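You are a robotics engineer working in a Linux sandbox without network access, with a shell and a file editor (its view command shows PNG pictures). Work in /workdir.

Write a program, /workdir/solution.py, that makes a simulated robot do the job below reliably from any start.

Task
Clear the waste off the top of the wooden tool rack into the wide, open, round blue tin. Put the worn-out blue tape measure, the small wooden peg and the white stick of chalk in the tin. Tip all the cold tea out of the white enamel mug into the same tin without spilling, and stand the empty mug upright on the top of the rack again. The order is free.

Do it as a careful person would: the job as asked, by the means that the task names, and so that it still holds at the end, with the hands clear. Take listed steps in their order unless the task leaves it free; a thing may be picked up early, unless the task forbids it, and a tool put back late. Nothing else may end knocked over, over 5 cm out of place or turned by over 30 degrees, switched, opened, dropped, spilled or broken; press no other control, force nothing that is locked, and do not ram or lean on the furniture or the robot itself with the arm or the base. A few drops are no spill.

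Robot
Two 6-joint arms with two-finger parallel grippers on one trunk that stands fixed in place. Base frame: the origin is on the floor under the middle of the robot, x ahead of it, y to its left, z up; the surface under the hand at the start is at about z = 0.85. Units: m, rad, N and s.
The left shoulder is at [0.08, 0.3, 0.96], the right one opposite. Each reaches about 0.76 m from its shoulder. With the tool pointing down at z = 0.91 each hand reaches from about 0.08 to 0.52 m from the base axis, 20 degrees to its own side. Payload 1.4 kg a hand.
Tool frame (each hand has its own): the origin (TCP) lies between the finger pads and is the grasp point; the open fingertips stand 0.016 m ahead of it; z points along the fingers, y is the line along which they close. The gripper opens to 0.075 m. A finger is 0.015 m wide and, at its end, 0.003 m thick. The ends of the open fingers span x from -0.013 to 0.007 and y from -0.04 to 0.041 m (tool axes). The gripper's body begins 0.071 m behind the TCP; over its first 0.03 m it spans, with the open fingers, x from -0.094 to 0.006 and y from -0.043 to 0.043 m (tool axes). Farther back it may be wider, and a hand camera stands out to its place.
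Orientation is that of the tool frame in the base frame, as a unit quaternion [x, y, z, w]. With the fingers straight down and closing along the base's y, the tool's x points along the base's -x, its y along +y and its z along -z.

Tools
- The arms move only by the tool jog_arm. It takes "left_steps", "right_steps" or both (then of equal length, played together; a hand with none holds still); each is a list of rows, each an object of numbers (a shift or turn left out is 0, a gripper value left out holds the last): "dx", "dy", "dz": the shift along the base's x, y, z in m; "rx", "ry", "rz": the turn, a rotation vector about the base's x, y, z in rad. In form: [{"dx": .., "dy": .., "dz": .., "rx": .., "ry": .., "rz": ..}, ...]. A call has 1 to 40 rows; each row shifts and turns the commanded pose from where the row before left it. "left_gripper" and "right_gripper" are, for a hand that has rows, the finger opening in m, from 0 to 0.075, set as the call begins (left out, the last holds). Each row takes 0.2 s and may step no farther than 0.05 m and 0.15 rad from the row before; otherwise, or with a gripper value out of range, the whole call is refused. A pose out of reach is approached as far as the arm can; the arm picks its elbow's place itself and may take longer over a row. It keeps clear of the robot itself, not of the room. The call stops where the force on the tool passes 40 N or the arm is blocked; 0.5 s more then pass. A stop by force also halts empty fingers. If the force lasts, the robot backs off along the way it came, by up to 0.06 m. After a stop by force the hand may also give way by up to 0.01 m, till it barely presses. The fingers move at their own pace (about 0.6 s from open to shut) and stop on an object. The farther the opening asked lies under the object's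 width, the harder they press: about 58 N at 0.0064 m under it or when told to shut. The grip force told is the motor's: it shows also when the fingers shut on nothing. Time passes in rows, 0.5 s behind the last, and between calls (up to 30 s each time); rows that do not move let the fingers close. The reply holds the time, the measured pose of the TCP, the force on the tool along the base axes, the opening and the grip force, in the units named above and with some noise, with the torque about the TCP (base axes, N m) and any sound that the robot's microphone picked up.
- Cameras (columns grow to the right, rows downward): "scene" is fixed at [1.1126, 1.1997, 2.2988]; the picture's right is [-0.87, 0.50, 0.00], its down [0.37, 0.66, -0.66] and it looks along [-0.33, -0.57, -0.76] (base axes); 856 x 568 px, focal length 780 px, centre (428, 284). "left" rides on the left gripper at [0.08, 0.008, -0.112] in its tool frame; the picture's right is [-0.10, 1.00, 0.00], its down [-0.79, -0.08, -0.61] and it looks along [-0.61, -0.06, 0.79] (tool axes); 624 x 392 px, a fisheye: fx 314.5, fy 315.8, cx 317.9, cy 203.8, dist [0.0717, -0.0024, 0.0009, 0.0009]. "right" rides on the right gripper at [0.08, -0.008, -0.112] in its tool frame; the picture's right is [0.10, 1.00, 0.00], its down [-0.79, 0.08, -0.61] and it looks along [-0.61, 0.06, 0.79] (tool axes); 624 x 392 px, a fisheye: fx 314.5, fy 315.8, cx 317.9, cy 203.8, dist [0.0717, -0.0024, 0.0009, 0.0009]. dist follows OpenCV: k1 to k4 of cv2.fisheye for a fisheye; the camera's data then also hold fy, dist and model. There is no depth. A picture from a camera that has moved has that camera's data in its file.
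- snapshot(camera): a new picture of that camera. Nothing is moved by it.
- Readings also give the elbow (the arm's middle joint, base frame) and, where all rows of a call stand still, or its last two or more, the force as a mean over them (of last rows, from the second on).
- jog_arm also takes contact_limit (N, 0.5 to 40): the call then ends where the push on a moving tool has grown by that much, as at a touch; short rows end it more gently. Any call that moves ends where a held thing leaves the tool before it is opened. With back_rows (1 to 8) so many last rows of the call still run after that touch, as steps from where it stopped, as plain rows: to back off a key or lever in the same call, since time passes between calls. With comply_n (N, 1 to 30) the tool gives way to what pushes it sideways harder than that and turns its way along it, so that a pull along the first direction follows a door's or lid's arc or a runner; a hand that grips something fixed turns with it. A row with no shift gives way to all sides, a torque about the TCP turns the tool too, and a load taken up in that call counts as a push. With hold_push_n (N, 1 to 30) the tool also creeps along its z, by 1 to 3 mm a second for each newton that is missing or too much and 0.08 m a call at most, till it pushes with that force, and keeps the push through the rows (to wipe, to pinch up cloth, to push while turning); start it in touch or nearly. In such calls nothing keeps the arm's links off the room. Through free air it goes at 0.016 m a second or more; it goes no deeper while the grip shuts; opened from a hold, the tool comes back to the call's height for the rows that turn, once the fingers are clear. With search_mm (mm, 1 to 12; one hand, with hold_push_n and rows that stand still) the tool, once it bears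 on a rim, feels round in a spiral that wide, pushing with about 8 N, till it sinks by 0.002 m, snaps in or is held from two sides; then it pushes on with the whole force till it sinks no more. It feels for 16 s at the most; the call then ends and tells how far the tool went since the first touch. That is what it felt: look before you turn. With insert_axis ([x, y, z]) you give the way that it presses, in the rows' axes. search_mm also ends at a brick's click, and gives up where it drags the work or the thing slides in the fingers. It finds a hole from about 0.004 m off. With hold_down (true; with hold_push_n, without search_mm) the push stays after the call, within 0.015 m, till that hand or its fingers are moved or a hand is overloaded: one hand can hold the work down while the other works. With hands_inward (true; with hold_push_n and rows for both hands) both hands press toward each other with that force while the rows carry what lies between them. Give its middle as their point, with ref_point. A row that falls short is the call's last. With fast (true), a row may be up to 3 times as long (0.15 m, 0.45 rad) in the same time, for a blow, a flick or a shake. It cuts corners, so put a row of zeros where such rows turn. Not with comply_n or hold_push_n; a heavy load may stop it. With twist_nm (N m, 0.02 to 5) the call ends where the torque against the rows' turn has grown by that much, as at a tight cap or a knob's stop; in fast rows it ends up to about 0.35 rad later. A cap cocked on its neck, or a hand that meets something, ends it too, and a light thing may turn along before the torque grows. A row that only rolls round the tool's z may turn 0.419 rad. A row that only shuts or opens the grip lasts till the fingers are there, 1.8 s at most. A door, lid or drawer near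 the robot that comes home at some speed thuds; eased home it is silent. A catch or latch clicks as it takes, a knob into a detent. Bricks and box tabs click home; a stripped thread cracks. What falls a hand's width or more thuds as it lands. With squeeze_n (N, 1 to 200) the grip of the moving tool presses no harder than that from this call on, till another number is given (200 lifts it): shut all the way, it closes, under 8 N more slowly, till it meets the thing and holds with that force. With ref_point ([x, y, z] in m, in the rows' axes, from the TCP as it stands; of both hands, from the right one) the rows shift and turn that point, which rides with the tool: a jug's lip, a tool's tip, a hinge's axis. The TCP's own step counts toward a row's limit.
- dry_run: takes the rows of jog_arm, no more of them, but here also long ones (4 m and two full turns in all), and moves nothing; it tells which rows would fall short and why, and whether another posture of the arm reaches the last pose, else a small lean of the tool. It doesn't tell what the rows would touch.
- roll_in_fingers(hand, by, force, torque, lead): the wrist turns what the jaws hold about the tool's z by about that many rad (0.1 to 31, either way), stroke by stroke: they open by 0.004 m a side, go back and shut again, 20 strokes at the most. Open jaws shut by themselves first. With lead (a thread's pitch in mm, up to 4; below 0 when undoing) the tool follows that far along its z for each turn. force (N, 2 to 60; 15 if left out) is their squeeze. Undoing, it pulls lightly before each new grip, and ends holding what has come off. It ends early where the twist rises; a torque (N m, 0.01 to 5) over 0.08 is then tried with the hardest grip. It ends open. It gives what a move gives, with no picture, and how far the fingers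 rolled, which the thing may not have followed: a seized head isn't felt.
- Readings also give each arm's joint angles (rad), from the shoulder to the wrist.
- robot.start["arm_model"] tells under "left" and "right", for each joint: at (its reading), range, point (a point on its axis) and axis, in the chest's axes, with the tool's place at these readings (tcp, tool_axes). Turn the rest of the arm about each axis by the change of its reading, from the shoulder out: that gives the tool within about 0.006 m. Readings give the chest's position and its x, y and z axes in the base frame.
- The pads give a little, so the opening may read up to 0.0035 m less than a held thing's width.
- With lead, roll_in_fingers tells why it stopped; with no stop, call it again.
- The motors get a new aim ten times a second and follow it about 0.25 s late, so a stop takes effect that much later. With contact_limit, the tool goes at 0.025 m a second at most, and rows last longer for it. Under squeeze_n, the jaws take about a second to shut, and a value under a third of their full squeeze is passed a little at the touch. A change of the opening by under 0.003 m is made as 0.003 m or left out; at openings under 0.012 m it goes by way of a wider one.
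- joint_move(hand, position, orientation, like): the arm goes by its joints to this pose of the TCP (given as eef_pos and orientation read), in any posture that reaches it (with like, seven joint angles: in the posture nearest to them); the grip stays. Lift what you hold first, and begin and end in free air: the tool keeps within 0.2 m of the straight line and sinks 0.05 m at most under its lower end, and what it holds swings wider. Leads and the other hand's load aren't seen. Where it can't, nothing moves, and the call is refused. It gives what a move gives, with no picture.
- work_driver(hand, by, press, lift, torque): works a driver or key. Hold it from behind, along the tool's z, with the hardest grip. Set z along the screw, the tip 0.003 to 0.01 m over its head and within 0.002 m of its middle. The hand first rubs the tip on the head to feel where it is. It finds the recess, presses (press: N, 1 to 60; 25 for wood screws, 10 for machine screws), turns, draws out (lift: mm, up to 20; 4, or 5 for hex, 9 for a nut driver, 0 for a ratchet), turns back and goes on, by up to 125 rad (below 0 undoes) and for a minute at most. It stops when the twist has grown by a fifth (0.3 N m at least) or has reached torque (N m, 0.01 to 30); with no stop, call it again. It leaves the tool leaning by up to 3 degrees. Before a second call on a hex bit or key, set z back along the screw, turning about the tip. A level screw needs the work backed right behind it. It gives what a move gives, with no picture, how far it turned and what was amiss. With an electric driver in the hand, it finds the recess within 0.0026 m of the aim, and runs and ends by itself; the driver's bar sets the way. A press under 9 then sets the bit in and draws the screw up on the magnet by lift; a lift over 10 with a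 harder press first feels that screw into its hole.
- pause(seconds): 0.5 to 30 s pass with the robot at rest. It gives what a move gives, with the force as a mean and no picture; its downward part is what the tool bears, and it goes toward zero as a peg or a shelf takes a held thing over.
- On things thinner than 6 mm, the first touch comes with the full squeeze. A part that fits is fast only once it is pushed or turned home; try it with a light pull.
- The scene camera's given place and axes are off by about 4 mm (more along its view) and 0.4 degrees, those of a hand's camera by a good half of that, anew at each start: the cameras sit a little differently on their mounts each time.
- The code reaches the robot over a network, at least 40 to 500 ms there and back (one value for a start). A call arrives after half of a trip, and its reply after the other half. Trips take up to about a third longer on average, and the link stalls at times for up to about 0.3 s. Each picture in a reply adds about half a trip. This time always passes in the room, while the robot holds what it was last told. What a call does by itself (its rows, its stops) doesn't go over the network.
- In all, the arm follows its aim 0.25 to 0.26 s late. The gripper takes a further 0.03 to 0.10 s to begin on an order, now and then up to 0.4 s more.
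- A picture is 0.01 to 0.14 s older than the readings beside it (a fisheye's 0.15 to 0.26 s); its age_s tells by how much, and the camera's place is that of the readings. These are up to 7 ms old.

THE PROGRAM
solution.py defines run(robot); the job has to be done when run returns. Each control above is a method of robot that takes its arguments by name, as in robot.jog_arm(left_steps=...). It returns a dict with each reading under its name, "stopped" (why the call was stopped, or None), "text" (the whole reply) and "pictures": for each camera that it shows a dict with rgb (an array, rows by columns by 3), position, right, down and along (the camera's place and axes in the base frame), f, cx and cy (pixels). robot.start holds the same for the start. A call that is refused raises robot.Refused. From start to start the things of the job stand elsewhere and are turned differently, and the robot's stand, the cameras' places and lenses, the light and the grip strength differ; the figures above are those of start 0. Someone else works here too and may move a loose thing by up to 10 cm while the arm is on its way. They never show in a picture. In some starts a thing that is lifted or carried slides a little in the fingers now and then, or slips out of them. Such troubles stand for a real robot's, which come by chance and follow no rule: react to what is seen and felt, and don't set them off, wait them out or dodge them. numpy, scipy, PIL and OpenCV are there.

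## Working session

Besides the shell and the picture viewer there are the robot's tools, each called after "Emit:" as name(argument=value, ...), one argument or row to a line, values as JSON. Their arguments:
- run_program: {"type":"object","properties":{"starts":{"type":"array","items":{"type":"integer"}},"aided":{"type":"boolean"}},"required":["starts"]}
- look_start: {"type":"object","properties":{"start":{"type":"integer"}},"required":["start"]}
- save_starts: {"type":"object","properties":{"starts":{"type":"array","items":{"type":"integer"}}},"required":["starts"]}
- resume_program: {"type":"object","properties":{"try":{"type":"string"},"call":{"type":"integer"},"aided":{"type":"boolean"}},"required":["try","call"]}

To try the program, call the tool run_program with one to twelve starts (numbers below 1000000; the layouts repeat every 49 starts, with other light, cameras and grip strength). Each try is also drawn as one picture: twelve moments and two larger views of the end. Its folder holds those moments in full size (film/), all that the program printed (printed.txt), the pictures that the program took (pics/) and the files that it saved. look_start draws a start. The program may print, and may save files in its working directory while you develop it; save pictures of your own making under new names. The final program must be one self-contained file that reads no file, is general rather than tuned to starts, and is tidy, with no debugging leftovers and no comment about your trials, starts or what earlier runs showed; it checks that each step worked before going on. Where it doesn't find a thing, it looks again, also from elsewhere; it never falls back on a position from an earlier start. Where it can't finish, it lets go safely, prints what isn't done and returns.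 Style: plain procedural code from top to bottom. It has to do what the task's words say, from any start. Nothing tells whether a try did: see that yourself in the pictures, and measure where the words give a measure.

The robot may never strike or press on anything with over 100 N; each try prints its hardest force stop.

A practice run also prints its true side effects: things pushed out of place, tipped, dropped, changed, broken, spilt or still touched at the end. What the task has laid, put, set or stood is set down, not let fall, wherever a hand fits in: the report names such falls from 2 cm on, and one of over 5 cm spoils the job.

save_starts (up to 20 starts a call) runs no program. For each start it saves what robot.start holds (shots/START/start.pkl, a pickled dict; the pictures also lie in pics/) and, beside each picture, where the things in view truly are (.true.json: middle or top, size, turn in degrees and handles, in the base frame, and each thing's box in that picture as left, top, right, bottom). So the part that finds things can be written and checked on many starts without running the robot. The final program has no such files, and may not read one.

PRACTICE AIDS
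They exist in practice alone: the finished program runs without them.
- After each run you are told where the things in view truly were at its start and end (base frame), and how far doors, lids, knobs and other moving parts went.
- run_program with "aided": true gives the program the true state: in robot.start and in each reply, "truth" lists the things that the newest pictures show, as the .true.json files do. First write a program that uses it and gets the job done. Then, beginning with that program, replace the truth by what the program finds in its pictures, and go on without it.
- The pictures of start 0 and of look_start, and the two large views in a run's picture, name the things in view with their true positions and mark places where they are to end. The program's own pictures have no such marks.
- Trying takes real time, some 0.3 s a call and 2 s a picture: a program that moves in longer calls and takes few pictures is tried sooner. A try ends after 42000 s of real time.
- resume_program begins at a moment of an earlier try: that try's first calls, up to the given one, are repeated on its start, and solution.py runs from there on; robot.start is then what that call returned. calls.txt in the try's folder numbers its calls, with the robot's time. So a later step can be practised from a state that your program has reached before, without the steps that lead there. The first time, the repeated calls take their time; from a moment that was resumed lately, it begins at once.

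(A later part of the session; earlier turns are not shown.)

```bash
cd /workdir && cat src/d_things.py src/e_room.py
```

```text
# ---------------------------------------------------------------- finding the things

def ring(radius, z, count=32):
    angle = np.arange(count) * 2 * np.pi / count
    return np.stack([radius * np.cos(angle), radius * np.sin(angle), np.full(count, z)], -1)


def rod(length, radius, sides):
    end = ring(radius, 0.0, sides)[:, [2, 0, 1]]
    return np.vstack([end + [x, 0, end[:, 2].max()] for x in (-length / 2, length / 2)])


TIN_RADIUS, TIN_HEIGHT, MUG_RADIUS, MUG_HEIGHT = 0.098, 0.085, 0.0425, 0.08
TAPE_FACE = np.vstack([ring(0.034, 0.0, 16)[:9, :2], [[-0.034, -0.032], [0.034, -0.032]]])
HANDLE = np.array([[0.052, 0, 0.068], [0.062, 0, 0.067], [0.07, 0, 0.06], [0.072, 0, 0.05], [0.068, 0, 0.039],
                   [0.06, 0, 0.031], [0.05, 0, 0.026]])
SHAPES = {  # corner points, with the origin under the middle
    "tin": np.vstack([ring(TIN_RADIUS, 0.0), ring(TIN_RADIUS, TIN_HEIGHT)]),
    "mug": np.vstack([ring(0.039, 0.0), ring(0.0412, 0.004), ring(0.042, 0.078)]),
    "rim": ring(MUG_RADIUS, MUG_HEIGHT),
    "chalk": rod(0.08, 0.006, 12),
    "peg": rod(0.06, 0.01, 6),
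    "tape": np.array([[x, y, z + 0.032] for x, z in TAPE_FACE for y in (-0.015, 0.015)]),
    "fallen tape": np.array([[x, y, z] for x, y in TAPE_FACE for z in (0.0, 0.031)]),
}
COLOUR = {"tin": "cool", "mug": "white", "chalk": "white", "peg": "orange", "tape": "dark", "fallen tape": "dark"}
TRIAL_TURNS = {"tape": [0, 45, 90, 135], "fallen tape": [0, 60, 120, 180, 240, 300]}


def outline(view, shape, p, R, count=48):
    """Points round a convex shape's silhouette and their outward normals, in the shape's own frame."""
    eye = (camera_pose(view)[0] - p) @ R
    ahead = unit(shape.mean(0) - eye)
    across = unit(np.cross(ahead, [0.3, 0.1, 1.0]))
    flat = (shape - eye) @ np.c_[across, np.cross(ahead, across)] / np.maximum((shape - eye) @ ahead, 1e-3)[:, None]
    hull = cv2.convexHull(np.float32(flat * 100), returnPoints=False).ravel()
    hull = np.r_[hull, hull[0]]
    lengths = np.r_[0, np.cumsum(np.linalg.norm(np.diff(flat[hull], axis=0), axis=1))]
    marks = (np.arange(count) + 0.5) / count * lengths[-1]
    points = np.stack([np.interp(marks, lengths, column) for column in shape[hull].T], -1)
    normals = unit(np.cross(np.diff(shape[hull], axis=0)[np.searchsorted(lengths, marks) - 1], points - eye))
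    return points, normals * np.sign(((points - shape.mean(0)) * normals).sum(1))[:, None]


def likeness(name, views, p, R, reach):
    """How well poses of a thing, all close to the first, fit the views, and how much of the thing is in sight."""
    if name == "rim":
        return rim_likeness(views[0], p, R, reach), 1.0
    score, sight = np.zeros(len(p)), 0.0
    for view in views:
        eye = camera_pose(view)[0]
        points, normals = outline(view, SHAPES[name], p[0], R[0])
        inner = min(reach, 0.8 * SHAPES[name][:, 1].max())
        probes = points + np.array([-inner, -inner / 2, reach / 2, reach])[:, None, None] * normals
        uv = project(view, placed(probes.reshape(-1, 3), p, R)).reshape(len(p), 4, -1, 2)
        sharpness = min(1.0, view["f"] / np.linalg.norm(p[0] - eye) / 900) ** 2
        weight = sharpness * sample(view["clear"], uv[0]).min(0) / len(points)
        if weight.sum() < 0.02:
            continue
        step = np.einsum("k,nkm->nm", [0.5, 0.5, -0.5, -0.5], sample(view[COLOUR[name]], uv))
        if name == "peg":
            edge = np.einsum("k,nkm->nm", [0.5, 0.5, -0.5, -0.5], sample(view["light"], uv))
            edge = np.tanh(np.maximum(edge, np.minimum(-edge - 0.12, 0.1)).clip(-0.05) / 0.12)
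            step = (0.6 * np.tanh(step) + 0.6 * edge) * sample(view["wood"], uv[:, [0, 3]]).min(1)
        score += step @ weight
        sight += weight.sum()
        if name == "mug":
            score += sharpness * rim_likeness(view, p, R, reach)
    return score / (sight + 0.15), sight


def rim_likeness(view, p, R, reach):
    """How well poses of the mug put its rim on a dark line that ends where the rim does."""
    rim = ring(MUG_RADIUS, 0.0, 40)
    eye = (camera_pose(view)[0] - p[0]) @ R[0] - (MUG_HEIGHT - 0.001) * UP
    ends = np.repeat(unit(np.cross(UP, eye)) * [[1], [-1]], 4, 0)
    normals = np.vstack([unit(np.cross(np.cross(UP, rim), rim - eye)), ends])
    offsets = np.array([-0.002, 0, 0, 0, 0.002]) + reach * np.linspace(-0.6, 0.6, 5)
    probes = np.vstack([rim, MUG_RADIUS * ends]) + (MUG_HEIGHT - 0.001) * UP + offsets[:, None, None] * normals
    uv = project(view, placed(probes.reshape(-1, 3), p, R)).reshape(len(p), 5, -1, 2)
    light = sample(view["light"], uv)
    steps = np.tanh((light[:, [0, 4]] - (light[:, 1:4].min(1) + light[:, 2])[:, None] / 2) / 0.6)
    shown = np.r_[(rim @ eye > 0) | (eye[2] > 0.012), np.ones(len(ends))]
    return (steps.min(1) + steps.mean(1)) / 2 @ (sample(view["clear"], uv[0]).min(0) * shown) / shown.sum()


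def snap(name, views, p, R, moves):
    """Change a pose, by about the given moves (shifts with turns), till its outline lies on the pictures' edges."""
    moves = moves[moves.any(1)]
    for scale, reach in ((1.0, 0.01), (0.7, 0.007), (0.45, 0.005), (0.25, 0.003), (0.12, 0.002), (0.06, 0.002)):
        steps = np.vstack([np.zeros(6), rng.normal(size=(20 * len(moves) ** 2, len(moves))) @ moves * scale])
        turns = Rotation.from_rotvec(steps[:, 3:]).as_matrix()
        middle = R @ SHAPES[name].mean(0)
        score, sight = likeness(name, views, p + steps[:, :3] + middle - turns @ middle, turns @ R, reach)
        step = steps[np.argsort(-score)[:5]].mean(0)
        change = Rotation.from_rotvec(step[3:]).as_matrix()
        p, R = p + step[:3] + middle - change @ middle, change @ R
    score, sight = likeness(name, views, p[None], R[None], 0.004)
    return {"name": name, "p": p, "R": R, "score": score[0], "sight": sight}


def seeds(name, views, allowed, count):
    """Places and turns where the views, laid flat at the thing's mid height, look most like its footprint."""
    shape, grid = SHAPES[name], GRID[::2, ::2]
    total, weight = 0.0, 0.4 if name == "peg" else 0.05
    for view in views:
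        uv = project(view, grid + UP * shape[:, 2].mean())
        near = np.minimum(1, view["f"] / np.linalg.norm(grid - camera_pose(view)[0], axis=-1) / 900) ** 2
        clear = sample(view["clear"], uv) * near
        colour = sample(view[COLOUR[name]], uv)
        if name == "peg":  # as light as the wood round it, unlike a knot
            clear, light = clear * sample(view["wood"], uv), sample(view["light"], uv)
            colour = colour + np.clip((light - blur(light * clear, 4) / (blur(clear, 4) + 1e-4)) / 0.48, -0.75, 0.25)
        total, weight = total + clear * colour, weight + clear
    yaws = rad(np.arange(0, 180, 15)) if name in ("chalk", "peg", "tape") else np.zeros(1)
    maps = []
    for yaw in yaws:
        stamp = np.zeros((71, 71), np.uint8)
        corners = (shape @ turn(2, yaw).T)[:, 1::-1] / (2 * CELL) + 35
        cv2.fillConvexPoly(stamp, cv2.convexHull(np.int32(corners.round())), 1)
        margin = cv2.dilate(stamp, np.ones((7, 7))) - stamp
        if name == "tin":  # only its wall: the tea in it is as brown as the wood
            stamp -= cv2.erode(stamp, np.ones((11, 11)))
        along, across = (np.dstack(np.mgrid[-35:36, -35:36]) @ turn(2, yaw)[:2, :2]).transpose(2, 0, 1)
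        end = np.abs(along) * np.ptp(shape[:, 1]) > np.abs(across) * np.ptp(shape[:, 0])
        sides = [margin * part for part in (end & (along > 0), end & (along < 0), ~end & (across > 0), ~end & (across < 0))]
        steps = [cv2.filter2D(np.float32(total / weight), -1, stamp / stamp.sum() - side / side.sum()) for side in sides]
        maps.append(np.min(steps, 0) if name in ("chalk", "peg") else np.mean(steps, 0))
    best = np.where(allowed(grid), np.max(maps, 0), -9)
    peaks = np.argwhere((best == ndimage.maximum_filter(best, 11)) & (best > 0.05))
    peaks = peaks[np.argsort(-best[tuple(peaks.T)])[:count]]
    return [(grid[i, j], turn(2, yaws[np.argmax(np.array(maps)[:, i, j])])) for i, j in peaks]


def handle_direction(views, p):
    """The mug's turn: where its handle would stand out white in the views and cover no bare wood."""
    R = turn(2, rad(np.arange(0, 360, 4)))
    score = np.zeros(len(R))
    for view in views:
        uv = project(view, placed(HANDLE, p, R))
        body = np.zeros(view["clear"].shape, np.uint8)
        cv2.fillConvexPoly(body, cv2.convexHull(np.int32(project(view, SHAPES["mug"] + p))), 1)
        near = min(1.0, view["f"] / np.linalg.norm(p - camera_pose(view)[0]) / 900)
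        evidence = (0.3 * view["white"] - (1 - view["cool"])) * view["clear"] * (body == 0)
        score += near * sample(evidence, uv).mean(1)
    return R[np.argmax(ndimage.gaussian_filter1d(score, 1.0, mode="wrap"))]


def find(name, views, near=None, within=0.14):
    """The best match for a thing that lies on the rack top, anywhere or close to a given place."""
    def allowed(points):
        free = on_rack(points, -0.01) & (points[..., 0] < now["rack"] + 0.22)
        if near is not None:
            free &= span(points, near) < within
        if name != "tin" and "tin" in now["things"]:
            free &= span(points, now["things"]["tin"]["p"]) > TIN_RADIUS
        return free

    found = []
    for shape in ("tape", "fallen tape") if "tape" in name else (name,):
        size = 0.012 if shape in ("tin", "mug") else 0.006
        moves = np.diag([size, size, 0, 0, 0, 0 if shape in ("tin", "mug") else 0.25])
        old = now["things"].get(name)
        if old and old["name"] == shape:
            found.append(snap(shape, views, old["p"], old["R"], moves / 2))
        for p, R in seeds(shape, views, allowed, (12 if shape == "peg" else 4) // (1 if near is None else 2)):
            found += [snap(shape, views, p, turn(2, yaw) @ R, moves) for yaw in rad(TRIAL_TURNS.get(shape, [0]))]
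    best = max(found, key=lambda thing: thing["score"], default=None)
    if best and name == "mug":
        best["R"] = handle_direction(views, best["p"])
    now["runners"] = sorted([t["score"] for t in found if np.linalg.norm(t["p"] - best["p"]) > 0.03 or t["name"] != best["name"]] + [0])[-1]  # DEV
    return best


# ---------------------------------------------------------------- room to move

VOXEL = 0.01
VOXELS = np.stack(np.meshgrid(np.arange(0.2, 1.1, VOXEL), np.arange(-0.8, 0.8, VOXEL),
                              TOP + np.arange(0.005, 0.42, VOXEL), indexing="ij"), -1)
# Balls (x, y, z, radius) that fill the hand and one finger, and points that stand for a carried thing.
HAND_BALLS = np.array([[x, y, -0.087, 0.018] for x in (-0.079, -0.044, -0.009) for y in (-0.038, 0.0, 0.038)]
                      + [[-0.044, 0, -0.12, 0.036], [-0.044, 0, -0.166, 0.04], [0.08, 0, -0.115, 0.022], [0.04, 0, -0.125, 0.02]])
FINGER_BALLS = np.array([[0.001, 0.0, 0.009, 0.006], [-0.002, 0.002, -0.006, 0.007], [0.001, 0.005, -0.024, 0.007],
                         [-0.016, 0.005, -0.024, 0.007], [-0.002, 0.009, -0.044, 0.01], [-0.026, 0.009, -0.044, 0.01],
                         [-0.004, 0.012, -0.062, 0.012], [-0.034, 0.012, -0.062, 0.012]])
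BODIES = {name: np.vstack([SHAPES[name][::step], SHAPES[name][::2 * step] * [0, 1, 1]])
          for name, step in (("chalk", 4), ("peg", 2), ("tape", 1), ("fallen tape", 1))}
BODIES["mug"] = np.vstack([ring(0.041, z, 10) for z in (0.002, 0.04, 0.078)] + [HANDLE[1::2] + [0.003, 0, 0]])


def distance_to(thing, points):
    local = (points - thing["p"]) @ thing["R"]
    if thing["name"] in ("tin", "mug"):
        radius, height = (TIN_RADIUS, TIN_HEIGHT) if thing["name"] == "tin" else (MUG_RADIUS, MUG_HEIGHT)
        wall = np.hypot(np.hypot(local[..., 0], local[..., 1]) - radius, np.maximum(local[..., 2] - height, 0))
        if thing["name"] == "tin":
            return wall
        return np.minimum(wall, np.linalg.norm(local - [0.055, 0, 0.048], axis=-1) - 0.022)
    shape = SHAPES[thing["name"]]
    return np.linalg.norm(local - np.clip(local, shape.min(0), shape.max(0)), axis=-1)


def map_clutter(views):
    """Distances to all else on the rack: the space in front of which no view has seen bare wood."""
    solid = VOXELS[..., 0] > now["rack"] - RACK_DEPTH / 2 + 0.05
    for view in views:
        solid &= sample(view["plain"], project(view, VOXELS)) < 0.5
    solid[..., 4:] = np.logical_and.accumulate(solid[..., 4:], -1)
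    height, layer = (solid * VOXELS[..., 2]).max(-1), VOXELS[:, :, 4]
    for name, thing in now["things"].items():
        radius = {"tin": TIN_RADIUS, "mug": MUG_RADIUS}.get(name, 0)
        height[(span(layer, thing["p"]) < radius) | (distance_to(thing, layer) < 0.025)] = 0
    height = ndimage.grey_opening(np.where(height < TOP + 0.04, 0, height), 2)
    now["height"] = height  # DEV
    now["clutter"] = np.float32(ndimage.distance_transform_edt(VOXELS[..., 2] > height[..., None]) - 0.5) * VOXEL


def free_space(points, skip=()):
    """How far points are from all that stands on the rack, but for the things named in skip."""
    cells = np.moveaxis((points - VOXELS[0, 0, 0]) / VOXEL, -1, 0)
    space = ndimage.map_coordinates(now["clutter"], cells, order=1, mode="nearest")
    for name, thing in now["things"].items():
        if name not in skip:
            space = np.minimum(space, distance_to(thing, points))
    return space


def gap(hand, q, opening, load=None, skip=(), landing=False):
    """The least room round the arm and its load; when landing, fingers and load may touch the top."""
    error = now["error"][hand]
    p, R, elbow, wrist, motor = chain(hand, q + error[:6])
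    balls = np.vstack([HAND_BALLS] + [(FINGER_BALLS + [0, opening / 2, 0, 0]) * [1, side, 1, 1] for side in (1, -1)])
    parts = [np.stack([motor, wrist, (2 * wrist + elbow) / 3], -2), placed(balls[:, :3], p, R)]
    points = np.concatenate(parts + ([] if load is None else [placed(load, p, R)]), -2) + error[6:]
    radii = np.r_[0.04, 0.045, 0.035, balls[:, 3], np.full(points.shape[-2] - len(balls) - 3, 0.003)]
    idle = placed(np.array([[-0.01, 0, -0.1]]), *forward(other(hand), posture(other(hand), *ASIDE)))
    space = np.minimum(free_space(points, skip), np.linalg.norm(points - idle, axis=-1) - 0.14)
    raised = 3 + len(HAND_BALLS) if landing else None
    space[..., :raised] = np.minimum(space[..., :raised], points[..., :raised, 2] - TOP)
    return (space - radii).min(-1)
```

```bash
cd /workdir && cat src/f_plans.py src/g_moves.py
```

```text
# ---------------------------------------------------------------- planning

NO_WAY = 10.0  # a plan that costs this much breaks a limit
PAD = np.array([0.001, 0.0, 0.008])  # the middle of a fingertip's pad
GRIPS = {  # opening on the way in, width when held, squeeze in N, tolerable skew in degrees
    "chalk": (0.045, 0.012, 15, 22), "peg": (0.055, 0.019, 20, 22), "tape": (0.072, 0.032, 55, 12),
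    "fallen tape": (0.075, 0.066, 55, 5), "mug": (0.045, 0.009, 55, 0),
}
# Ranges of the numbers that the plans are made of.
TAKE = np.array([rad([-100, 100]), rad([0, 62]), rad([-150, 150]), [0, 0.05]])
PUT = np.array([rad([-100, 100]), rad([0, 62]), rad([-150, 150]), [-1, 1], [-1, 1], [0, 0.09], rad([0, 25])])
PINCH = np.array([rad([-60, 60]), rad([40, 74]), [-1, 1], [-0.008, 0.01], [0, 0.06]])
POUR = np.array([rad([-85, 85]), rad([-75, 75]), rad([-60, 60]), rad([108, 120]), [-0.07, 0.07], [-0.07, 0.07],
                 [-0.07, 0.07], [-0.07, 0.07], [0.15, 0.22], [0.09, 0.19], [0.07, 0.19]])
STAND = np.array([rad([-50, 50]), [-1, 1], [-1, 1], [0, 0.05]])
WAY = np.array([[0, 0.5], [-0.6, 0.1], [-0.5, 0.6], [-0.35, 0.1], [0.5, 1], [-0.6, 0.1], [-0.5, 0.6], [-0.35, 0.1]])


def search(cost, ranges, count=1500, rounds=10):
    """The cheapest numbers within their ranges, by rounds of sampling round the best so far."""
    low, high = ranges.T
    x = rng.uniform(low, high, (2 * count, len(low)))
    for k in range(rounds):
        costs = cost(x)
        order = np.argsort(costs)
        best, least = x[order[:max(40 - 4 * k, 8)]], costs[order[0]]
        mixed = np.where(rng.random((count, len(low))) < 0.85, *best[rng.integers(len(best), size=(2, count))])
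        nudge = rng.normal(size=mixed.shape) * (rng.random(mixed.shape) < 0.6) * (high - low) * 0.2 * 0.78**k
        x = np.vstack([best, np.clip(mixed + nudge, low, high)])
    return best[:1], least


def strain(room):
    """Nothing for a room of 1 or more, rising to 2 where none is left, and NO_WAY beyond."""
    return 2 * np.clip(1 - room, 0, 1) ** 2 + (room < 0) * (NO_WAY - 5 * room)


def bearing(hand, p):
    return np.arctan2(p[..., 1] - BASE[hand][1], p[..., 0] - BASE[hand][0])


def level(angle):
    return turn(2, angle)[..., 0]


def stroke(hand, p, R, rise, back, nod=0.0):
    """Postures from a low pose up to one that is higher, nearer the robot and less steep, and their cost."""
    f = np.linspace(0, 1, 5)
    out = bearing(hand, p)[:, None]
    p = p[:, None] + rise * f[:, None] * UP - (back[:, None] * f**2)[..., None] * level(out)
    q, room = inverse(hand, p, turn(2, out) @ turn(1, -np.reshape(nod, (-1, 1)) * f) @ turn(2, -out) @ R[:, None])
    return q, strain(room.min(1)) + 3 * back + 0.5 * nod + 0.05 * (q[:, 0, 4:] ** 2).sum(1)


def lowest(points, R):
    return (points @ flip(R))[..., 2].min(-1)


def load_of(name, grip):
    """The points of a held thing in the tool frame; a grip is the thing's pose in that frame."""
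    return placed(BODIES[name], *grip)[..., None, :, :]


def take_plan(hand, thing, x):
    """Cost, postures (from the grasp up) and grip for taking a thing by its sides."""
    name = thing["name"]
    opening, held, _, tolerable = GRIPS[name]
    R = tool_axes(bearing(hand, thing["p"]) + x[:, 0], x[:, 1], x[:, 2])
    closing = R[:, :, 1] @ thing["R"]
    closing *= np.sign(closing[:, 1:2])
    skew, lean = np.arctan2(-closing[:, 0], closing[:, 1]), np.arcsin(closing[:, 2])
    middle = thing["p"] + UP * SHAPES[name][:, 2].max() / 2
    p = middle - R @ ([-0.002, 0.0, 0.0] if name == "tape" else PAD)
    if name != "tape":
        p[:, 2] = TOP + (0.008 if name == "fallen tape" else 0.0) - lowest(np.vstack(fingers(held)), R)
    q, cost = stroke(hand, p, R, 0.08 if name == "tape" else 0.065, x[:, 3])
    cost += strain(gap(hand, q, opening, skip=[name.split()[-1]], landing=True).min(1) / 0.02)
    cost += (skew / rad(tolerable)) ** 2 + (lean / rad(min(tolerable, 14))) ** 2 + 0.7 * x[:, 1] ** 2
    seated = flip(R) @ thing["R"] @ turn(2, skew) @ turn(0, lean)
    return cost, q, (apply(flip(R), middle - p) * [1, 0, 1] - seated[..., 2] * SHAPES[name][:, 2].max() / 2, seated)


def spot_on_rack(x, skip, taker, handy):
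    """Places on the rack top for pairs of numbers from -1 to 1; they cost if cramped or far from the taker."""
    p = np.c_[now["rack"] + x[:, 0] * (RACK_DEPTH / 2 - 0.09), 0.45 * x[:, 1], np.full(len(x), TOP)]
    space = np.minimum(free_space(p + 0.02 * UP, skip), span(p, now["things"]["tin"]["p"]) - TIN_RADIUS)
    return p, strain((space - 0.06) / 0.06) + (np.maximum(span(p, BASE[taker]) - handy, 0) / 0.06) ** 2


def put_plan(hand, name, grip, x, taker):
    """Cost, postures and resting pose for laying a held thing on the rack for a taker, or else in the tin."""
    skip, in_tin = [name.split()[-1]], taker is None
    if in_tin:
        spot = now["things"]["tin"]["p"] + np.c_[0.06 * x[:, 3:5], np.full(len(x), 0.002)]
        cost = strain((0.06 - span(spot, now["things"]["tin"]["p"])) / 0.015)
    else:
        spot, cost = spot_on_rack(x[:, 3:5], skip, taker, 0.45)
    R = tool_axes(bearing(hand, spot) + x[:, 0], x[:, 1], x[:, 2])
    opening = min(GRIPS[name][1] + 0.018, 0.075)
    middle = grip[0] + grip[1][..., 2] * SHAPES[name][:, 2].max() / 2
    p = spot - apply(R, middle)
    p[:, 2] = spot[:, 2] - np.minimum(lowest(placed(SHAPES[name], *grip), R), lowest(np.vstack(fingers(opening)), R))
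    axes = R @ grip[1]
    fall = (p + apply(R, middle) - spot)[:, 2] - SHAPES[name][:, 2].max() / 2
    cost += (fall / (0.015 if in_tin else 0.004)) ** 2 + 0.5 * x[:, 1] ** 2
    if "tape" in name:
        cost += (np.arccos(np.clip(axes[:, 2, 2], -1, 1)) / rad(14 if in_tin else 7)) ** 2
    q, effort = stroke(hand, p, R, 0.115 if in_tin else 0.065, x[:, 5], x[:, 6])
    cost += effort + strain(gap(hand, q, opening, load_of(name, grip), skip, landing=True).min(1) / 0.03)
    return cost, q, (spot, turn(2, np.arctan2(axes[:, 1, 0], axes[:, 0, 0])))


def pinch_plan(hand, mug, x):
    """Cost, postures and grip for pinching the mug's rim at one side, with the fingers leaning forward."""
    heading, tilt, side = bearing(hand, mug["p"]) + x[:, 0], x[:, 1], np.where(x[:, 2] > 0, 1.0, -1.0)
    R, ahead, outward = tool_axes(heading, tilt), level(heading), level(heading + side * np.pi / 2)
    depth = np.minimum((0.033 - 0.0075 / np.cos(tilt)) / np.tan(tilt) + 0.003, 0.016)
    offset = 0.037 * outward + (MUG_HEIGHT - depth)[:, None] * UP
    q, cost = stroke(hand, mug["p"] + offset + x[:, 3:4] * ahead, R, 0.06, x[:, 4])
    cost += strain(gap(hand, q, GRIPS["mug"][0], skip=["mug"], landing=True).min(1) / 0.015)
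    cost += strain((np.arccos(np.clip(outward @ mug["R"][:, 0], -1, 1)) - rad(42)) / rad(25))
    cost += ((x[:, 3] - 0.009) / 0.015) ** 2 + (np.maximum(tilt - rad(56), 0) / rad(12)) ** 2
    drooped = turn(1, rad(-6)) @ flip(R) @ turn(2, heading) @ turn(0, side * rad(5)) @ turn(2, -heading)
    return cost, q, (apply(drooped, -offset - 0.003 * ahead), drooped @ mug["R"])


def tool_for(p, R, grip):
    """The tool's pose that gives a held thing the pose p, R."""
    axes = R @ flip(grip[1])
    return p - apply(axes, grip[0]), axes


def pour_plan(hand, grip, x):
    """Cost and postures for tipping the mug, away from the fingers, with its lip over the tin."""
    tin = now["things"]["tin"]["p"]
    f = np.linspace(0, 1, 7)
    pinch = apply(flip(grip[1]), -grip[0])
    lip_side = np.arctan2(-pinch[..., 1], -pinch[..., 0]) + x[:, 0]
    fingers_side = np.arctan2(grip[1][..., 2, 1], grip[1][..., 2, 0])
    direction = (bearing(hand, tin) + lip_side - fingers_side + x[:, 1])[:, None] + x[:, 2:3] * (f - 0.5)
    R = turn(2, direction) @ turn(1, rad(20) + (x[:, 3:4] - rad(20)) * f) @ turn(2, -lip_side)[:, None]
    shift = x[:, None, 4:6] * (1 - f)[:, None] + x[:, None, 6:8] * f[:, None]
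    height = x[:, 8:11] @ np.maximum(1 - np.abs(2 * f - np.arange(3)[:, None]), 0)
    lip = MUG_RADIUS * level(lip_side) + MUG_HEIGHT * UP
    p = tin + np.concatenate([shift, height[..., None]], -1) - apply(R, lip[:, None])
    q, room = inverse(hand, *tool_for(p, R, (grip[0][..., None, :], grip[1][..., None, :, :])))
    cost = strain(room.min(1)) + strain(gap(hand, q, 0.01, load_of("mug", grip), ["mug"]).min(1) / 0.025)
    cost += strain((rad(45) - np.abs(np.diff(q, axis=1)).max((1, 2))) / rad(20))
    stream = np.maximum(np.linalg.norm(shift, axis=-1), np.linalg.norm(shift + 0.035 * level(direction)[..., :2], axis=-1))
    cost += strain((TIN_RADIUS - 0.022 - stream[:, 1:].max(1)) / 0.045) + strain((TIN_RADIUS - 0.01 - stream[:, 0]) / 0.02)
    cost += strain((np.abs(wrap(lip_side)) - rad(25)) / rad(35))
    cost += ((height[:, 2:].mean(1) - 0.08) / 0.07) ** 2 + ((rad(120) - x[:, 3]) / rad(14)) ** 2 + 0.4 * x[:, 0] ** 2
    return cost + min(max(span(tin, BASE[hand]) - 0.62, 0) / 0.06, 2) ** 2, q


def stand_plan(hand, grip, x, taker):
    """Cost, postures and pose for standing the mug on the rack, within a taker's reach."""
    spot, cost = spot_on_rack(x[:, 1:3], ["mug"], taker, 0.53)
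    cost += span(spot, now["things"]["mug"]["p"])
    R = turn(2, bearing(hand, spot) + x[:, 0] - np.arctan2(grip[1][..., 2, 1], grip[1][..., 2, 0]))
    q, effort = stroke(hand, *tool_for(spot, R, grip), 0.06, x[:, 3])
    cost += effort + strain(gap(hand, q, GRIPS["mug"][0], load_of("mug", grip), ["mug"], landing=True).min(1) / 0.025)
    return cost, q, (spot, R)


def way_plan(hand, start, goal, x, opening):
    """Cost and postures of a way between two postures that keeps well above things, and a mug upright."""
    name, grip = now["held"][hand], now["grip"][hand]
    vias = [start + v[:, :1] * (goal - start) + np.c_[0 * v[:, 0], v[:, 1], v[:, 2], v[:, 3] - v[:, 1] - v[:, 2], 0 * v[:, :2]]
            for v in (x[:, :4], x[:, 4:])]
    knots = np.stack(np.broadcast_arrays(start, *vias, goal), 1)
    f = np.linspace(0, 1, 6, endpoint=False)[:, None]
    q = (knots[:, :-1, None] * (1 - f) + knots[:, 1:, None] * f).reshape(len(x), -1, 6)
    gaps = gap(hand, q, opening, load_of(name, grip) if name else None, [name.split()[-1]] if name else [])
    p, R = forward(hand, q)
    lengths = np.linalg.norm(np.diff(p, axis=1), axis=-1)
    cost = strain((gaps.min(1) - min(gaps[0, 0] - 0.004, 0)) / 0.02) + 2 * lengths.sum(1)
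    cost += 15 * (lengths * np.clip(1 - gaps[:, 1:] / 0.07, 0, 1) ** 2).sum(1) + 0.1 * np.abs(np.diff(knots, axis=1)).sum((1, 2))
    cost += strain((np.minimum(knots[:, 1:3] - WAY_LOW, HIGH - knots[:, 1:3]).min((1, 2)) - 0.03) / 0.08)
    if name == "mug":
        cost += strain((rad(30) - np.arccos(np.clip((R @ grip[1])[..., 2, 2].min(1), -1, 1))) / rad(10))
    return cost, knots[:, 1:]


# ---------------------------------------------------------------- moving

MUG_SAG = np.array([0.0, -0.028, -0.012, -0.035, 0.0, 0.0])  # about how far the joints give under the mug


def bounded(q):
    return np.clip(q, WAY_LOW + 0.01, HIGH - 0.02)


def lowered(hand, q, depth):
    p, R = forward(hand, q)
    return inverse(hand, p - depth * UP, R)[0]


def holding(hand):
    """Whether the thing that the hand took is still between its fingers."""
    name = now["held"][hand]
    return name is not None and width(hand) > 0.2 * GRIPS[name][1]


def firm(hand):
    """Whether the fingers still enclose the mug's thick rim, and don't just hold it by their tips."""
    return width(hand) > 0.0055


def relax(hand, sag):
    """Stop pressing on whatever the hand may touch."""
    now["sag"][hand] = sag
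    drive(hand, [bounded(joints(hand) + sag)])


def reach(hand, path, tolerance=0.006, **options):
    """Drive a path, making up for the arm's sag, and trim the miss at its end. True if all went well."""
    goal, sag = bounded(path[-1]), now["sag"][hand]
    why = drive(hand, bounded(path + sag), **options)
    for trims_left in (2, 1, 0):
        miss = hand_pose(hand)[0] - forward(hand, goal)[0]
        beyond_sag = np.linalg.norm(np.r_[miss[:2], max(miss[2], 0)])
        if not why and beyond_sag > max(2.5 * tolerance, 0.045 if trims_left else 0.018):
            why = "held up"
            relax(hand, sag)
        if why or np.linalg.norm(miss) < tolerance or not trims_left:
            break
        now["sag"][hand] = np.clip(now["sag"][hand] + 0.8 * (goal - joints(hand)), -0.07, 0.07)
        why = drive(hand, [bounded(goal + now["sag"][hand])], **options)
    log("reach", hand, why, "miss", (hand_pose(hand)[0] - forward(hand, path[-1])[0]) * 1e3, "sag", now["sag"][hand] * 1e3, "w %.4f" % width(hand))  # DEV
    return not why and (now["held"][hand] is None or holding(hand))


def land(hand, path, press):
    """Come down a path till fingers or load bear lightly on what lies under them."""
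    if not reach(hand, path[:-1], step=0.02):
        return False
    now["sag"][hand] = np.zeros(6)
    aim, depth = forward(hand, path[-1])[0][2] - press, press
    for _ in range(3):
        before = hand_pose(hand)[0][2]
        if drive(hand, [bounded(lowered(hand, path[-1], depth))], step=0.008):
            return False
        short = hand_pose(hand)[0][2] - aim
        log("land", hand, "miss", (hand_pose(hand)[0] - forward(hand, path[-1])[0]) * 1e3, "depth %.4f" % depth, now["reading"][hand + "_force"])  # DEV
        if short < 0.002 or before - hand_pose(hand)[0][2] < 0.001:
            break
        depth += min(short + 0.001, 0.006)
    return short < 0.022


def travel(hand, goal, opening=0.0):
    """Go to a posture by a free way, with the thing that is held or else with this opening."""
    name, start, widest = now["held"][hand], joints(hand), max(opening, width(hand))
    x, cost = search(lambda x: way_plan(hand, start, goal, x, widest)[0], WAY, 300, 6)
    log("travel", hand, "cost %.1f" % cost)  # DEV
    if cost >= NO_WAY + 2:
        return False
    path = way_plan(hand, start, goal, x, widest)[1][0]
    if name:
        return reach(hand, path, 0.01, rest=2, **({"step": 0.02, "swing": 0.07} if name == "mug" else {}))
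    now["sag"][hand] = np.zeros(6)
    return reach(hand, path, 0.03, rest=2, **{hand + "_gripper": opening})


def rise(hand, height):
    """Straight up, and a little back so as to stay within reach."""
    p, R = hand_pose(hand)
    q = stroke(hand, p[None], R[None], height, np.array([0.3 * height]), 1.5 * height * (now["held"][hand] != "mug"))[0][0]
    return reach(hand, q[1:], 0.03)


def stand_by(hand):
    """Take an empty hand aside, to where its camera overlooks the rack. True if it is there."""
    goal = posture(hand, *ASIDE)
    if np.abs(joints(hand) - goal).max() < 0.15 or travel(hand, goal, 0.075):
        return True
    rise(hand, 0.08)
    return travel(hand, goal, 0.075)


def let_go(hand, opening):
    relax(hand, np.zeros(6))
    now["held"][hand] = None
    set_fingers(hand, opening)


def grasp(hand, name):
    """Shut the fingers. True if something of the right width is between them."""
    _, held, squeeze, _ = GRIPS[name]
    set_fingers(hand, 0.0, squeeze_n=squeeze)
    jog(hand, [{}] * 2)
    log("grasp", hand, name, "w %.4f" % width(hand), now["reading"][hand + "_gripper_force"], now["reading"]["stopped"])  # DEV
    now["held"][hand] = name
    return max(held - 0.012, 0.4 * held) < width(hand) < held + 0.012
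```

```bash
cd /workdir && cat src/h_looks.py src/i_job.py src/z_dev.py
```

```text
# ---------------------------------------------------------------- looking

SURVEY = [(15, 0.27, 1.05, 12), (-45, 0.33, 1.06, 18), (-28, 0.5, 1.06, 30, -70), (-12, 0.38, 1.07, 24),
          (-3, 0.48, 1.06, 30, 70)]
SURE = {"tin": 0.18, "mug": 0.35, "chalk": 0.45, "peg": 0.42, "tape": 0.38}  # a match this good is the thing


def picture_of(camera):
    picture = now["robot"].snapshot(camera=camera)["pictures"][camera]
    view = make_view(picture, camera, width(camera)) if camera in HANDS else make_view(picture, None, 0.0)
    keep(view)  # DEV
    return view


def snapshot(camera):
    """A new view. If a hand's view shows enough wood, it also tells that arm's errors in its present posture."""
    view = add_colours([picture_of(camera)])[0]
    if camera in HANDS:
        match = calibrate([view], now["usual error"][camera], 3 * SLACK)[1]
        log("local", camera, "match %.2f" % match, (forward(camera, view["q"], view["error"])[0] - forward(camera, view["q"], now["usual error"][camera])[0]) * 1e3)  # DEV
        now["error"][camera] = view["error"] = view["error"] if match > 0.35 else now["usual error"][camera]
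    return view


def sweep(hand):
    """Views from a round of high postures; every later round is swung to one side."""
    swing = rng.uniform(-8, 8) if hand in now["pine"] else 0.0
    views = []
    for side, *rest in SURVEY:
        drive(hand, [posture(hand, side + swing, *rest)], rest=2, **{hand + "_gripper": 0.0})
        views.append(picture_of(hand))
    drive(hand, [posture(hand, *ASIDE)], **{hand + "_gripper": 0.075})
    return add_colours(views)


def survey():
    """Look the rack over, calibrate both arms, and find the things and all that is in the way."""
    if not all([stand_by(hand) for hand in HANDS]):
        return False
    views = {hand: sweep(hand) for hand in HANDS}
    scene = snapshot("scene")
    if "reference" not in now:
        now["rack"] = find_rack([scene])
        now["reference"] = top_view(scene)
    for hand in HANDS:
        for wanted in (0.45, 0.45, 0.4, 0.35, 0.3):
            error, match = calibrate(views[hand], np.zeros(9), DOUBT)
            if match > wanted:
                break
        else:
            return False
        now["error"][hand] = now["usual error"][hand] = error
        log("calibrated", hand, "%.2f" % match, np.degrees(error[:6]), error[6:] * 1e3)  # DEV
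    views = views["left"] + views["right"] + [scene]
    now["rack"] = find_rack(views)
    for name in SURE:
        if (name == "mug" or name not in now["done"]) and not update(name, views):
            now["things"].pop(name, None)
    map_clutter(views)
    now["stale"] = False
    return True


def update(name, views, near=None):
    """Look for a thing in fresh views and note where it is. True if they show it."""
    thing, old = find(name, views, near), now["things"].get(name)
    log("update", name, len(views), thing and (thing["name"], thing["p"] * 1e3, "yaw %.0f score %.2f/%.2f sight %.2f" % (np.degrees(np.arctan2(thing["R"][1, 0], thing["R"][0, 0])), thing["score"], now["runners"], thing["sight"])))  # DEV
    if thing is None or thing["score"] < SURE[name]:
        return False
    if old and name == "tin":
        for inside in now["done"] - {"mug"}:
            now["things"][inside]["p"] = now["things"][inside]["p"] + thing["p"] - old["p"]
    if old and name == "mug" and near is not None and not has_moved(old, thing):
        thing["R"] = old["R"]
    now["things"][name] = thing
    return True


def has_moved(old, new):
    turned = abs(old["R"][:, 0] @ new["R"][:, 1]) > 0.2 and new["name"] != "mug"
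    return span(old["p"], new["p"]) > 0.012 or turned or old["name"] != new["name"]


def nearer_hand(p):
    return min(HANDS, key=lambda hand: span(p, BASE[hand]))


def look_closely(place):
    """Views of a place from three sides by the nearer hand, and one by the scene camera."""
    hand, views = nearer_hand(place), []
    stand_by(other(hand))
    for side, back, roll in ((-10, 0.07, -70), (0, 0.14, 0), (13, 0.07, 70)):
        out = np.clip(span(place, BASE[hand]) - back, 0.24, 0.54 if roll else 0.5)
        side += np.degrees(bearing(hand, place)) * SIDE[hand]
        if travel(hand, bounded(posture(hand, side, out, 1.05, 12 + 80 * (out - 0.26), roll)), 0.075):
            views.append(snapshot(hand))
    stand_by(hand)
    return views + [snapshot("scene")]


def locate(name):
    """Find the tin and a thing anew: in a survey, or else from close to where they last were. True if both show."""
    last = dict(now["things"])
    if not survey():
        return False
    for missing in ("tin", name):
        if missing in last and missing not in now["things"]:
            update(missing, look_closely(last[missing]["p"]), last[missing]["p"])
    return "tin" in now["things"] and name in now["things"]


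def look_down(hand, name):
    """Check a thing's place from the hand that is about to take it. True if the thing shows."""
    view, thing = snapshot(hand), now["things"][name]
    if name != "mug":
        seen = update(name, [view], thing["p"])
        show(view, [now["things"][name]])  # DEV
        return seen
    starts = thing["p"] + np.vstack([np.zeros(3), ring(0.01, 0.0, 4)])
    fits = [snap("rim", [view], p, thing["R"], np.diag([0.008, 0.008, 0.004, 0, 0, 0])) for p in starts]
    rim = max(fits, key=lambda fit: fit["score"])
    sight_line = unit(thing["p"] + MUG_HEIGHT * UP - camera_pose(view)[0])
    shift = rim["p"] - thing["p"]
    log("rim", "score %.2f" % rim["score"], shift * 1e3, "along %.1f" % (shift @ sight_line * 1e3))  # DEV
    show(view, [dict(rim, name="mug")])  # DEV
    shift -= 0.7 * (shift @ sight_line) * sight_line  # one picture tells little about distance
    if rim["score"] < 0.5 or np.linalg.norm(shift) > 0.012:
        return False
    now["things"][name] = dict(thing, p=thing["p"] + shift * [1, 1, 0])
    now["error"][hand] = now["error"][hand] - np.r_[np.zeros(8), shift[2]]
    return True


def measure_grip(hand, view):
    """Note the mug's pose in the fingers, as the hand's own camera sees it."""
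    (p, R), grip = forward(hand, view["q"]), now["grip"][hand]
    place, axes = p + R @ grip[0], R @ grip[1]
    slides = np.c_[R.T * [[0.006], [0.001], [0.006]], np.zeros((3, 3))]
    pivots = np.array([0.1 * R[:, 1], 0.08 * unit(np.cross(R[:, 1], axes[:, 2]))])
    moves = np.vstack([slides, np.c_[np.cross(pivots, place + 0.03 * axes[:, 2] - p), pivots]])
    mug = max((snap("mug", [view], place, axes, size * moves) for size in (1, 1, 2, 2)), key=lambda fit: fit["score"])
    log("in hand", "score %.2f" % mug["score"], "rim shift", (R.T @ (mug["p"] + mug["R"][:, 2] * .08 - p) - grip[0] - grip[1][:, 2] * .08) * 1e3, "turn", np.degrees(Rotation.from_matrix(R.T @ mug["R"] @ grip[1].T).as_rotvec()), "up", mug["R"][:, 2] * 57)  # DEV
    show(view, [mug])  # DEV
    if mug["score"] > 0.45:
        now["grip"][hand] = R.T @ (mug["p"] - p), R.T @ mug["R"]


def over_tin(p):
    return span(p, now["things"]["tin"]["p"]) < TIN_RADIUS


def glance(hand):
    """Check from where the cameras are that nothing has slid or been moved. True if the tin shows where it was."""
    views = [snapshot(camera) for camera in ("scene", other(hand), hand)]
    held, tin = now["held"][hand] or "", now["things"]["tin"]
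    if held == "mug":
        measure_grip(hand, views[-1])
    for name in ("mug", "tape"):
        old = now["things"].get(name)
        if old and name not in held and not over_tin(old["p"]):
            new = find(name, views, old["p"])
            log("glance", name, new and ("%.2f" % new["score"], (new["p"] - old["p"]) * 1e3))  # DEV
            if new and new["score"] > 0.5 and span(old["p"], new["p"]) > 0.025:
                now["things"][name], now["stale"] = new, True
    return update("tin", views, tin["p"]) and not has_moved(tin, now["things"]["tin"])


def missed_tin(name, place):
    """Whether a thing that should have come to lie in the tin shows on the rack top near a place."""
    thing = now["things"].pop(name)
    views = look_closely(place)
    update("tin", views, now["things"]["tin"]["p"])
    if update(name, views, place):
        return True
    now["things"][name] = dict(thing, p=now["things"]["tin"]["p"])
    return False


def mug_stands_empty():
    """Whether the mug shows upright where it was stood, and the views that look down into it show no tea."""
    place = now["things"]["mug"]["p"]
    views = look_closely(place)
    if not update("mug", views, place):
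        return False
    opening = np.vstack([ring(0.007 * k, MUG_HEIGHT, 7 * k) for k in range(1, 6)]) + now["things"]["mug"]["p"]
    tea = seen = 0.0
    for view in views:
        uv = project(view, opening)
        clear = sample(view["clear"], uv) * (unit(camera_pose(view)[0] - opening)[:, 2] > 0.55)
        tea, seen = tea + clear @ (sample(view["cool"], uv) < 0.35), seen + clear.sum()
        log("tea", view["hand"], "%.0f of %.0f" % (clear @ (sample(view["cool"], uv) < 0.35), clear.sum()))  # DEV
    return tea <= 0.08 * seen


# ---------------------------------------------------------------- the job

JOBS = {"chalk": "the chalk is not in the tin", "peg": "the peg is not in the tin",
        "mug": "the mug is not emptied and stood back", "tape": "the tape measure is not in the tin"}


def whole_plan(hand, name, taker):
    """The cheapest way to take a thing and, with that grip, to set it down for a taker or else go to the tin."""
    thing = now["things"][name]
    if name == "mug":
        first, ranges = pinch_plan, (PINCH, STAND if taker else POUR)
    else:
        first, ranges = take_plan, (TAKE, PUT)

    def cost(x):
        effort, _, grip = first(hand, thing, x)
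        x = x[:, len(ranges[0]):]
        if name != "mug":
            return effort + put_plan(hand, thing["name"], grip, x, taker)[0]
        return effort + (stand_plan(hand, grip, x, taker) if taker else pour_plan(hand, grip, x))[0]

    x, least = search(cost, np.vstack(ranges))
    log("plan", hand, name, taker, "cost %.1f" % least, np.round(x[0], 3).tolist())  # DEV
    return {"cost": least, "hand": hand, "taker": taker, "take": lambda thing: first(hand, thing, x)}


def choose_plan(name):
    """Straight to the tin with the better hand, or first to a handier place if that is much easier."""
    place = now["things"][name]["p"]
    hand, taker = nearer_hand(place), nearer_hand(now["things"]["tin"]["p"])
    plans = [whole_plan(each, name, None) for each in HANDS if each == hand or span(place, BASE[each]) < 0.78]
    direct = min(plans, key=lambda plan: plan["cost"])
    detour = (1.5 if hand != taker else 3) + 3 * now["passed on"].count(name)
    if direct["cost"] > detour + 0.5:
        relay = whole_plan(hand, name, taker)
        if relay["cost"] + detour < direct["cost"]:
            return relay
    return direct


def take(name, plan):
    """Come down on a thing, grasp it and lift it. True if it is held; else the hand is left empty above it."""
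    hand, shape = plan["hand"], now["things"][name]["name"]
    _, path, grip = plan["take"](now["things"][name])
    now["grip"][hand], down = (grip[0][0], grip[1][0]), path[0, ::-1]
    there = reach(hand, down, 0.003, step=0.015) if shape in ("mug", "tape") else land(hand, down, 0.002)
    if there and grasp(hand, shape):
        now["sag"][hand] = MUG_SAG * {"mug": 1.0, "tape": 0.5}.get(name, 0.0)
        if reach(hand, path[0, 1:], 0.01, step=0.006 if name == "mug" else 0.012, rest=2):
            return True
        if holding(hand):
            land(hand, down, 0.003)
    let_go(hand, GRIPS[shape][0])
    rise(hand, 0.07)
    return False


def pick_up(name):
    """Take a thing off the rack, following it if it has been moved. Returns the plan, or None."""
    confirmed = False
    for _ in range(4):
        thing, plan = now["things"][name], choose_plan(name)
        hand = plan["hand"]
        if plan["cost"] >= NO_WAY or not stand_by(other(hand)):
            return None
        if not travel(hand, plan["take"](thing)[1][0, -1], GRIPS[thing["name"]][0]):
            return None
        seen = look_down(hand, name)
        if (seen or confirmed) and not has_moved(thing, now["things"][name]):
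            return plan if take(name, plan) else None
        if not seen:
            rise(hand, 0.05)
            if not locate(name):
                return None
            confirmed = not has_moved(thing, now["things"][name])
    return None


def approach(hand, plan, ranges, end):
    """Carry a thing to one end of a plan's path; plan again if it has slid or the tin has been moved."""
    for leeway in (1.5, 3, NO_WAY, NO_WAY):
        x, cost = search(lambda x: plan(x)[0], ranges)
        log("approach", hand, "cost %.1f" % cost, np.round(x[0], 3).tolist())  # DEV
        if cost >= NO_WAY or not travel(hand, plan(x)[1][0, end]):
            return None
        if glance(hand) and plan(x)[0][0] < min(cost + leeway, NO_WAY):
            return plan(x)
        log("again", "cost %.1f" % plan(x)[0][0])  # DEV
    return None


def set_down(hand, name, taker):
    """Set a held thing on the rack for a taker, or else in the tin. True if it was held until it was down."""
    shape = now["held"][hand]
    if name == "mug":
        measure_grip(hand, snapshot(hand))
        found = approach(hand, lambda x: stand_plan(hand, now["grip"][hand], x, taker), STAND, -1)
    else:
        found = approach(hand, lambda x: put_plan(hand, shape, now["grip"][hand], x, taker), PUT, -1)
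    if found is None:
        return False
    _, path, (p, R) = found
    if not land(hand, path[0, ::-1], 0.004) or not holding(hand):
        if holding(hand):
            reach(hand, path[0, -2:], 0.03, step=0.02)
        return False
    let_go(hand, GRIPS["mug"][0] if name == "mug" else min(GRIPS[shape][1] + 0.018, 0.075))
    now["things"][name] = {"name": shape, "p": p[0], "R": R[0]}
    reach(hand, path[0, 1:], 0.03, step=0.02)
    return True


def pour(hand):
    """Tip the mug slowly over the tin, let it drain and right it again. True if it went all the way."""
    measure_grip(hand, snapshot(hand))
    found = firm(hand) and approach(hand, lambda x: pour_plan(hand, now["grip"][hand], x), POUR, 0)
    if not (found and firm(hand)):
        return False
    path, reached = found[1][0], 0
    while reached < len(path) - 1 and reach(hand, path[reached + 1:reached + 2], 0.012, step=0.012, swing=0.04):
        reached += 1
        picture_of("scene") if reached in (3, 6) else None  # DEV
    if holding(hand):
        now["reading"] = now["robot"].pause(seconds=4.0)
        reach(hand, path[reached::-1], 0.015, step=0.02, swing=0.08, rest=2)
    return reached == len(path) - 1


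def free_hand(hand):
    """Open a hand that has lost its thing; one that can't go on with its thing first lowers it till it rests."""
    if holding(hand):
        depths = np.arange(0.01, max(hand_pose(hand)[0][2] - TOP, 0.02), 0.01)
        drive(hand, [bounded(lowered(hand, joints(hand), depth)) for depth in depths], contact_limit=8)
    let_go(hand, np.clip(width(hand) + 0.018, 0.045, 0.075))
    rise(hand, 0.08)


def deal_with(name):
    """One try at getting a thing, or the mug's tea, into the tin. True if it is there afterwards."""
    plan = pick_up(name)
    if plan is None:
        now["stale"] = True
        return False
    hand, taker, done = plan["hand"], plan["taker"], False
    if taker:
        now["passed on"].append(name)
    for _ in range(2):
        if holding(hand) and not (taker or done):
            done = pour(hand) if name == "mug" else set_down(hand, name, None)
    for each in (taker or hand, hand, hand):
        if holding(hand):
            set_down(hand, name, each)
    if now["held"][hand]:
        place = hand_pose(hand)[0] * [1, 1, 0] + TOP * UP
        free_hand(hand)
        now["things"][name]["p"], now["stale"] = place, True
        return name != "mug" and over_tin(place) and not missed_tin(name, place)
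    if name == "mug":
        return done and mug_stands_empty()
    return done and (glance(hand) or not missed_tin(name, now["things"][name]["p"]))


def run(robot):
    now.clear()
    now.update({"robot": robot, "reading": robot.start, "things": {}, "stale": True, "done": set(), "passed on": [],
                "pine": {}, "clutter": np.ones(VOXELS.shape[:3]), "held": dict.fromkeys(HANDS),
                "grip": dict.fromkeys(HANDS), "usual error": {}})
    now["error"] = {hand: np.zeros(9) for hand in HANDS}
    now["sag"] = {hand: np.zeros(6) for hand in HANDS}
    now["command"] = {hand: joints(hand) for hand in HANDS}
    now["mount"] = {hand: camera_mount(hand) for hand in HANDS}
    try:
        for hand in HANDS:
            p, R = hand_pose(hand)
            drive(hand, [inverse(hand, p + z * UP, R)[0] for z in (0.04, 0.08, 0.11)] + [posture(hand, *ASIDE)])
        for name in 2 * list(JOBS):
            for _ in range(4):
                known = not now["stale"] and "tin" in now["things"] and name in now["things"]
                if name in now["done"] or not (known or locate(name)):
                    break
                if deal_with(name):
                    now["done"].add(name)
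                log("=====", name, name in now["done"], now["reading"]["time_s"])  # DEV
        for hand in HANDS:
            stand_by(hand)
    except robot.Refused as refusal:
        print("A call was refused:", refusal)
        for hand in HANDS:
            if now["held"][hand]:
                free_hand(hand)
    finally:  # DEV
        finish()  # DEV
    for name, text in JOBS.items():
        if name not in now["done"]:
            print("Not done:", text)


import pickle, time
np.set_printoptions(precision=1, suppress=True, linewidth=250)
KEPT = []
def log(*a):
    with open("log.txt", "a") as f: print("%.0f" % now["reading"]["time_s"], *a, file=f)
def keep(view):
    KEPT.append({k: v for k, v in view.items() if k in ("rgb", "position", "right", "down", "along", "f", "fy", "cx", "cy", "dist", "hand")})
    KEPT[-1]["opening"] = width(view["hand"]) if view["hand"] else 0.0
    KEPT[-1]["things"] = {k: dict(v) for k, v in now["things"].items()}
    log("picture", len(KEPT) - 1, view["hand"])
def vs_truth(name, thing):
    return ""
def show(view, things):
    im = view["rgb"][..., ::-1].copy()
    for t in things:
        pts = outline(view, SHAPES[t["name"]], t["p"], t["R"])[0]
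        if t["name"] == "mug": pts = np.vstack([pts, HANDLE, ring(MUG_RADIUS, MUG_HEIGHT - .001, 40)])
        for u in project(view, placed(pts, t["p"], t["R"])):
            if np.abs(u).max() < 2000: cv2.circle(im, (int(u[0] + .5), int(u[1] + .5)), 1, (0, 255, 0), -1)
    cv2.imwrite("show_%03d.jpg" % (len(KEPT) - 1), im[::-1, ::-1])
def finish():
    log("cpu", time.process_time())
    pickle.dump(dict(views=KEPT, error=now["error"], mount=now["mount"], rack=now.get("rack"), height=now.get("height")), open("kept.pkl", "wb"))
```

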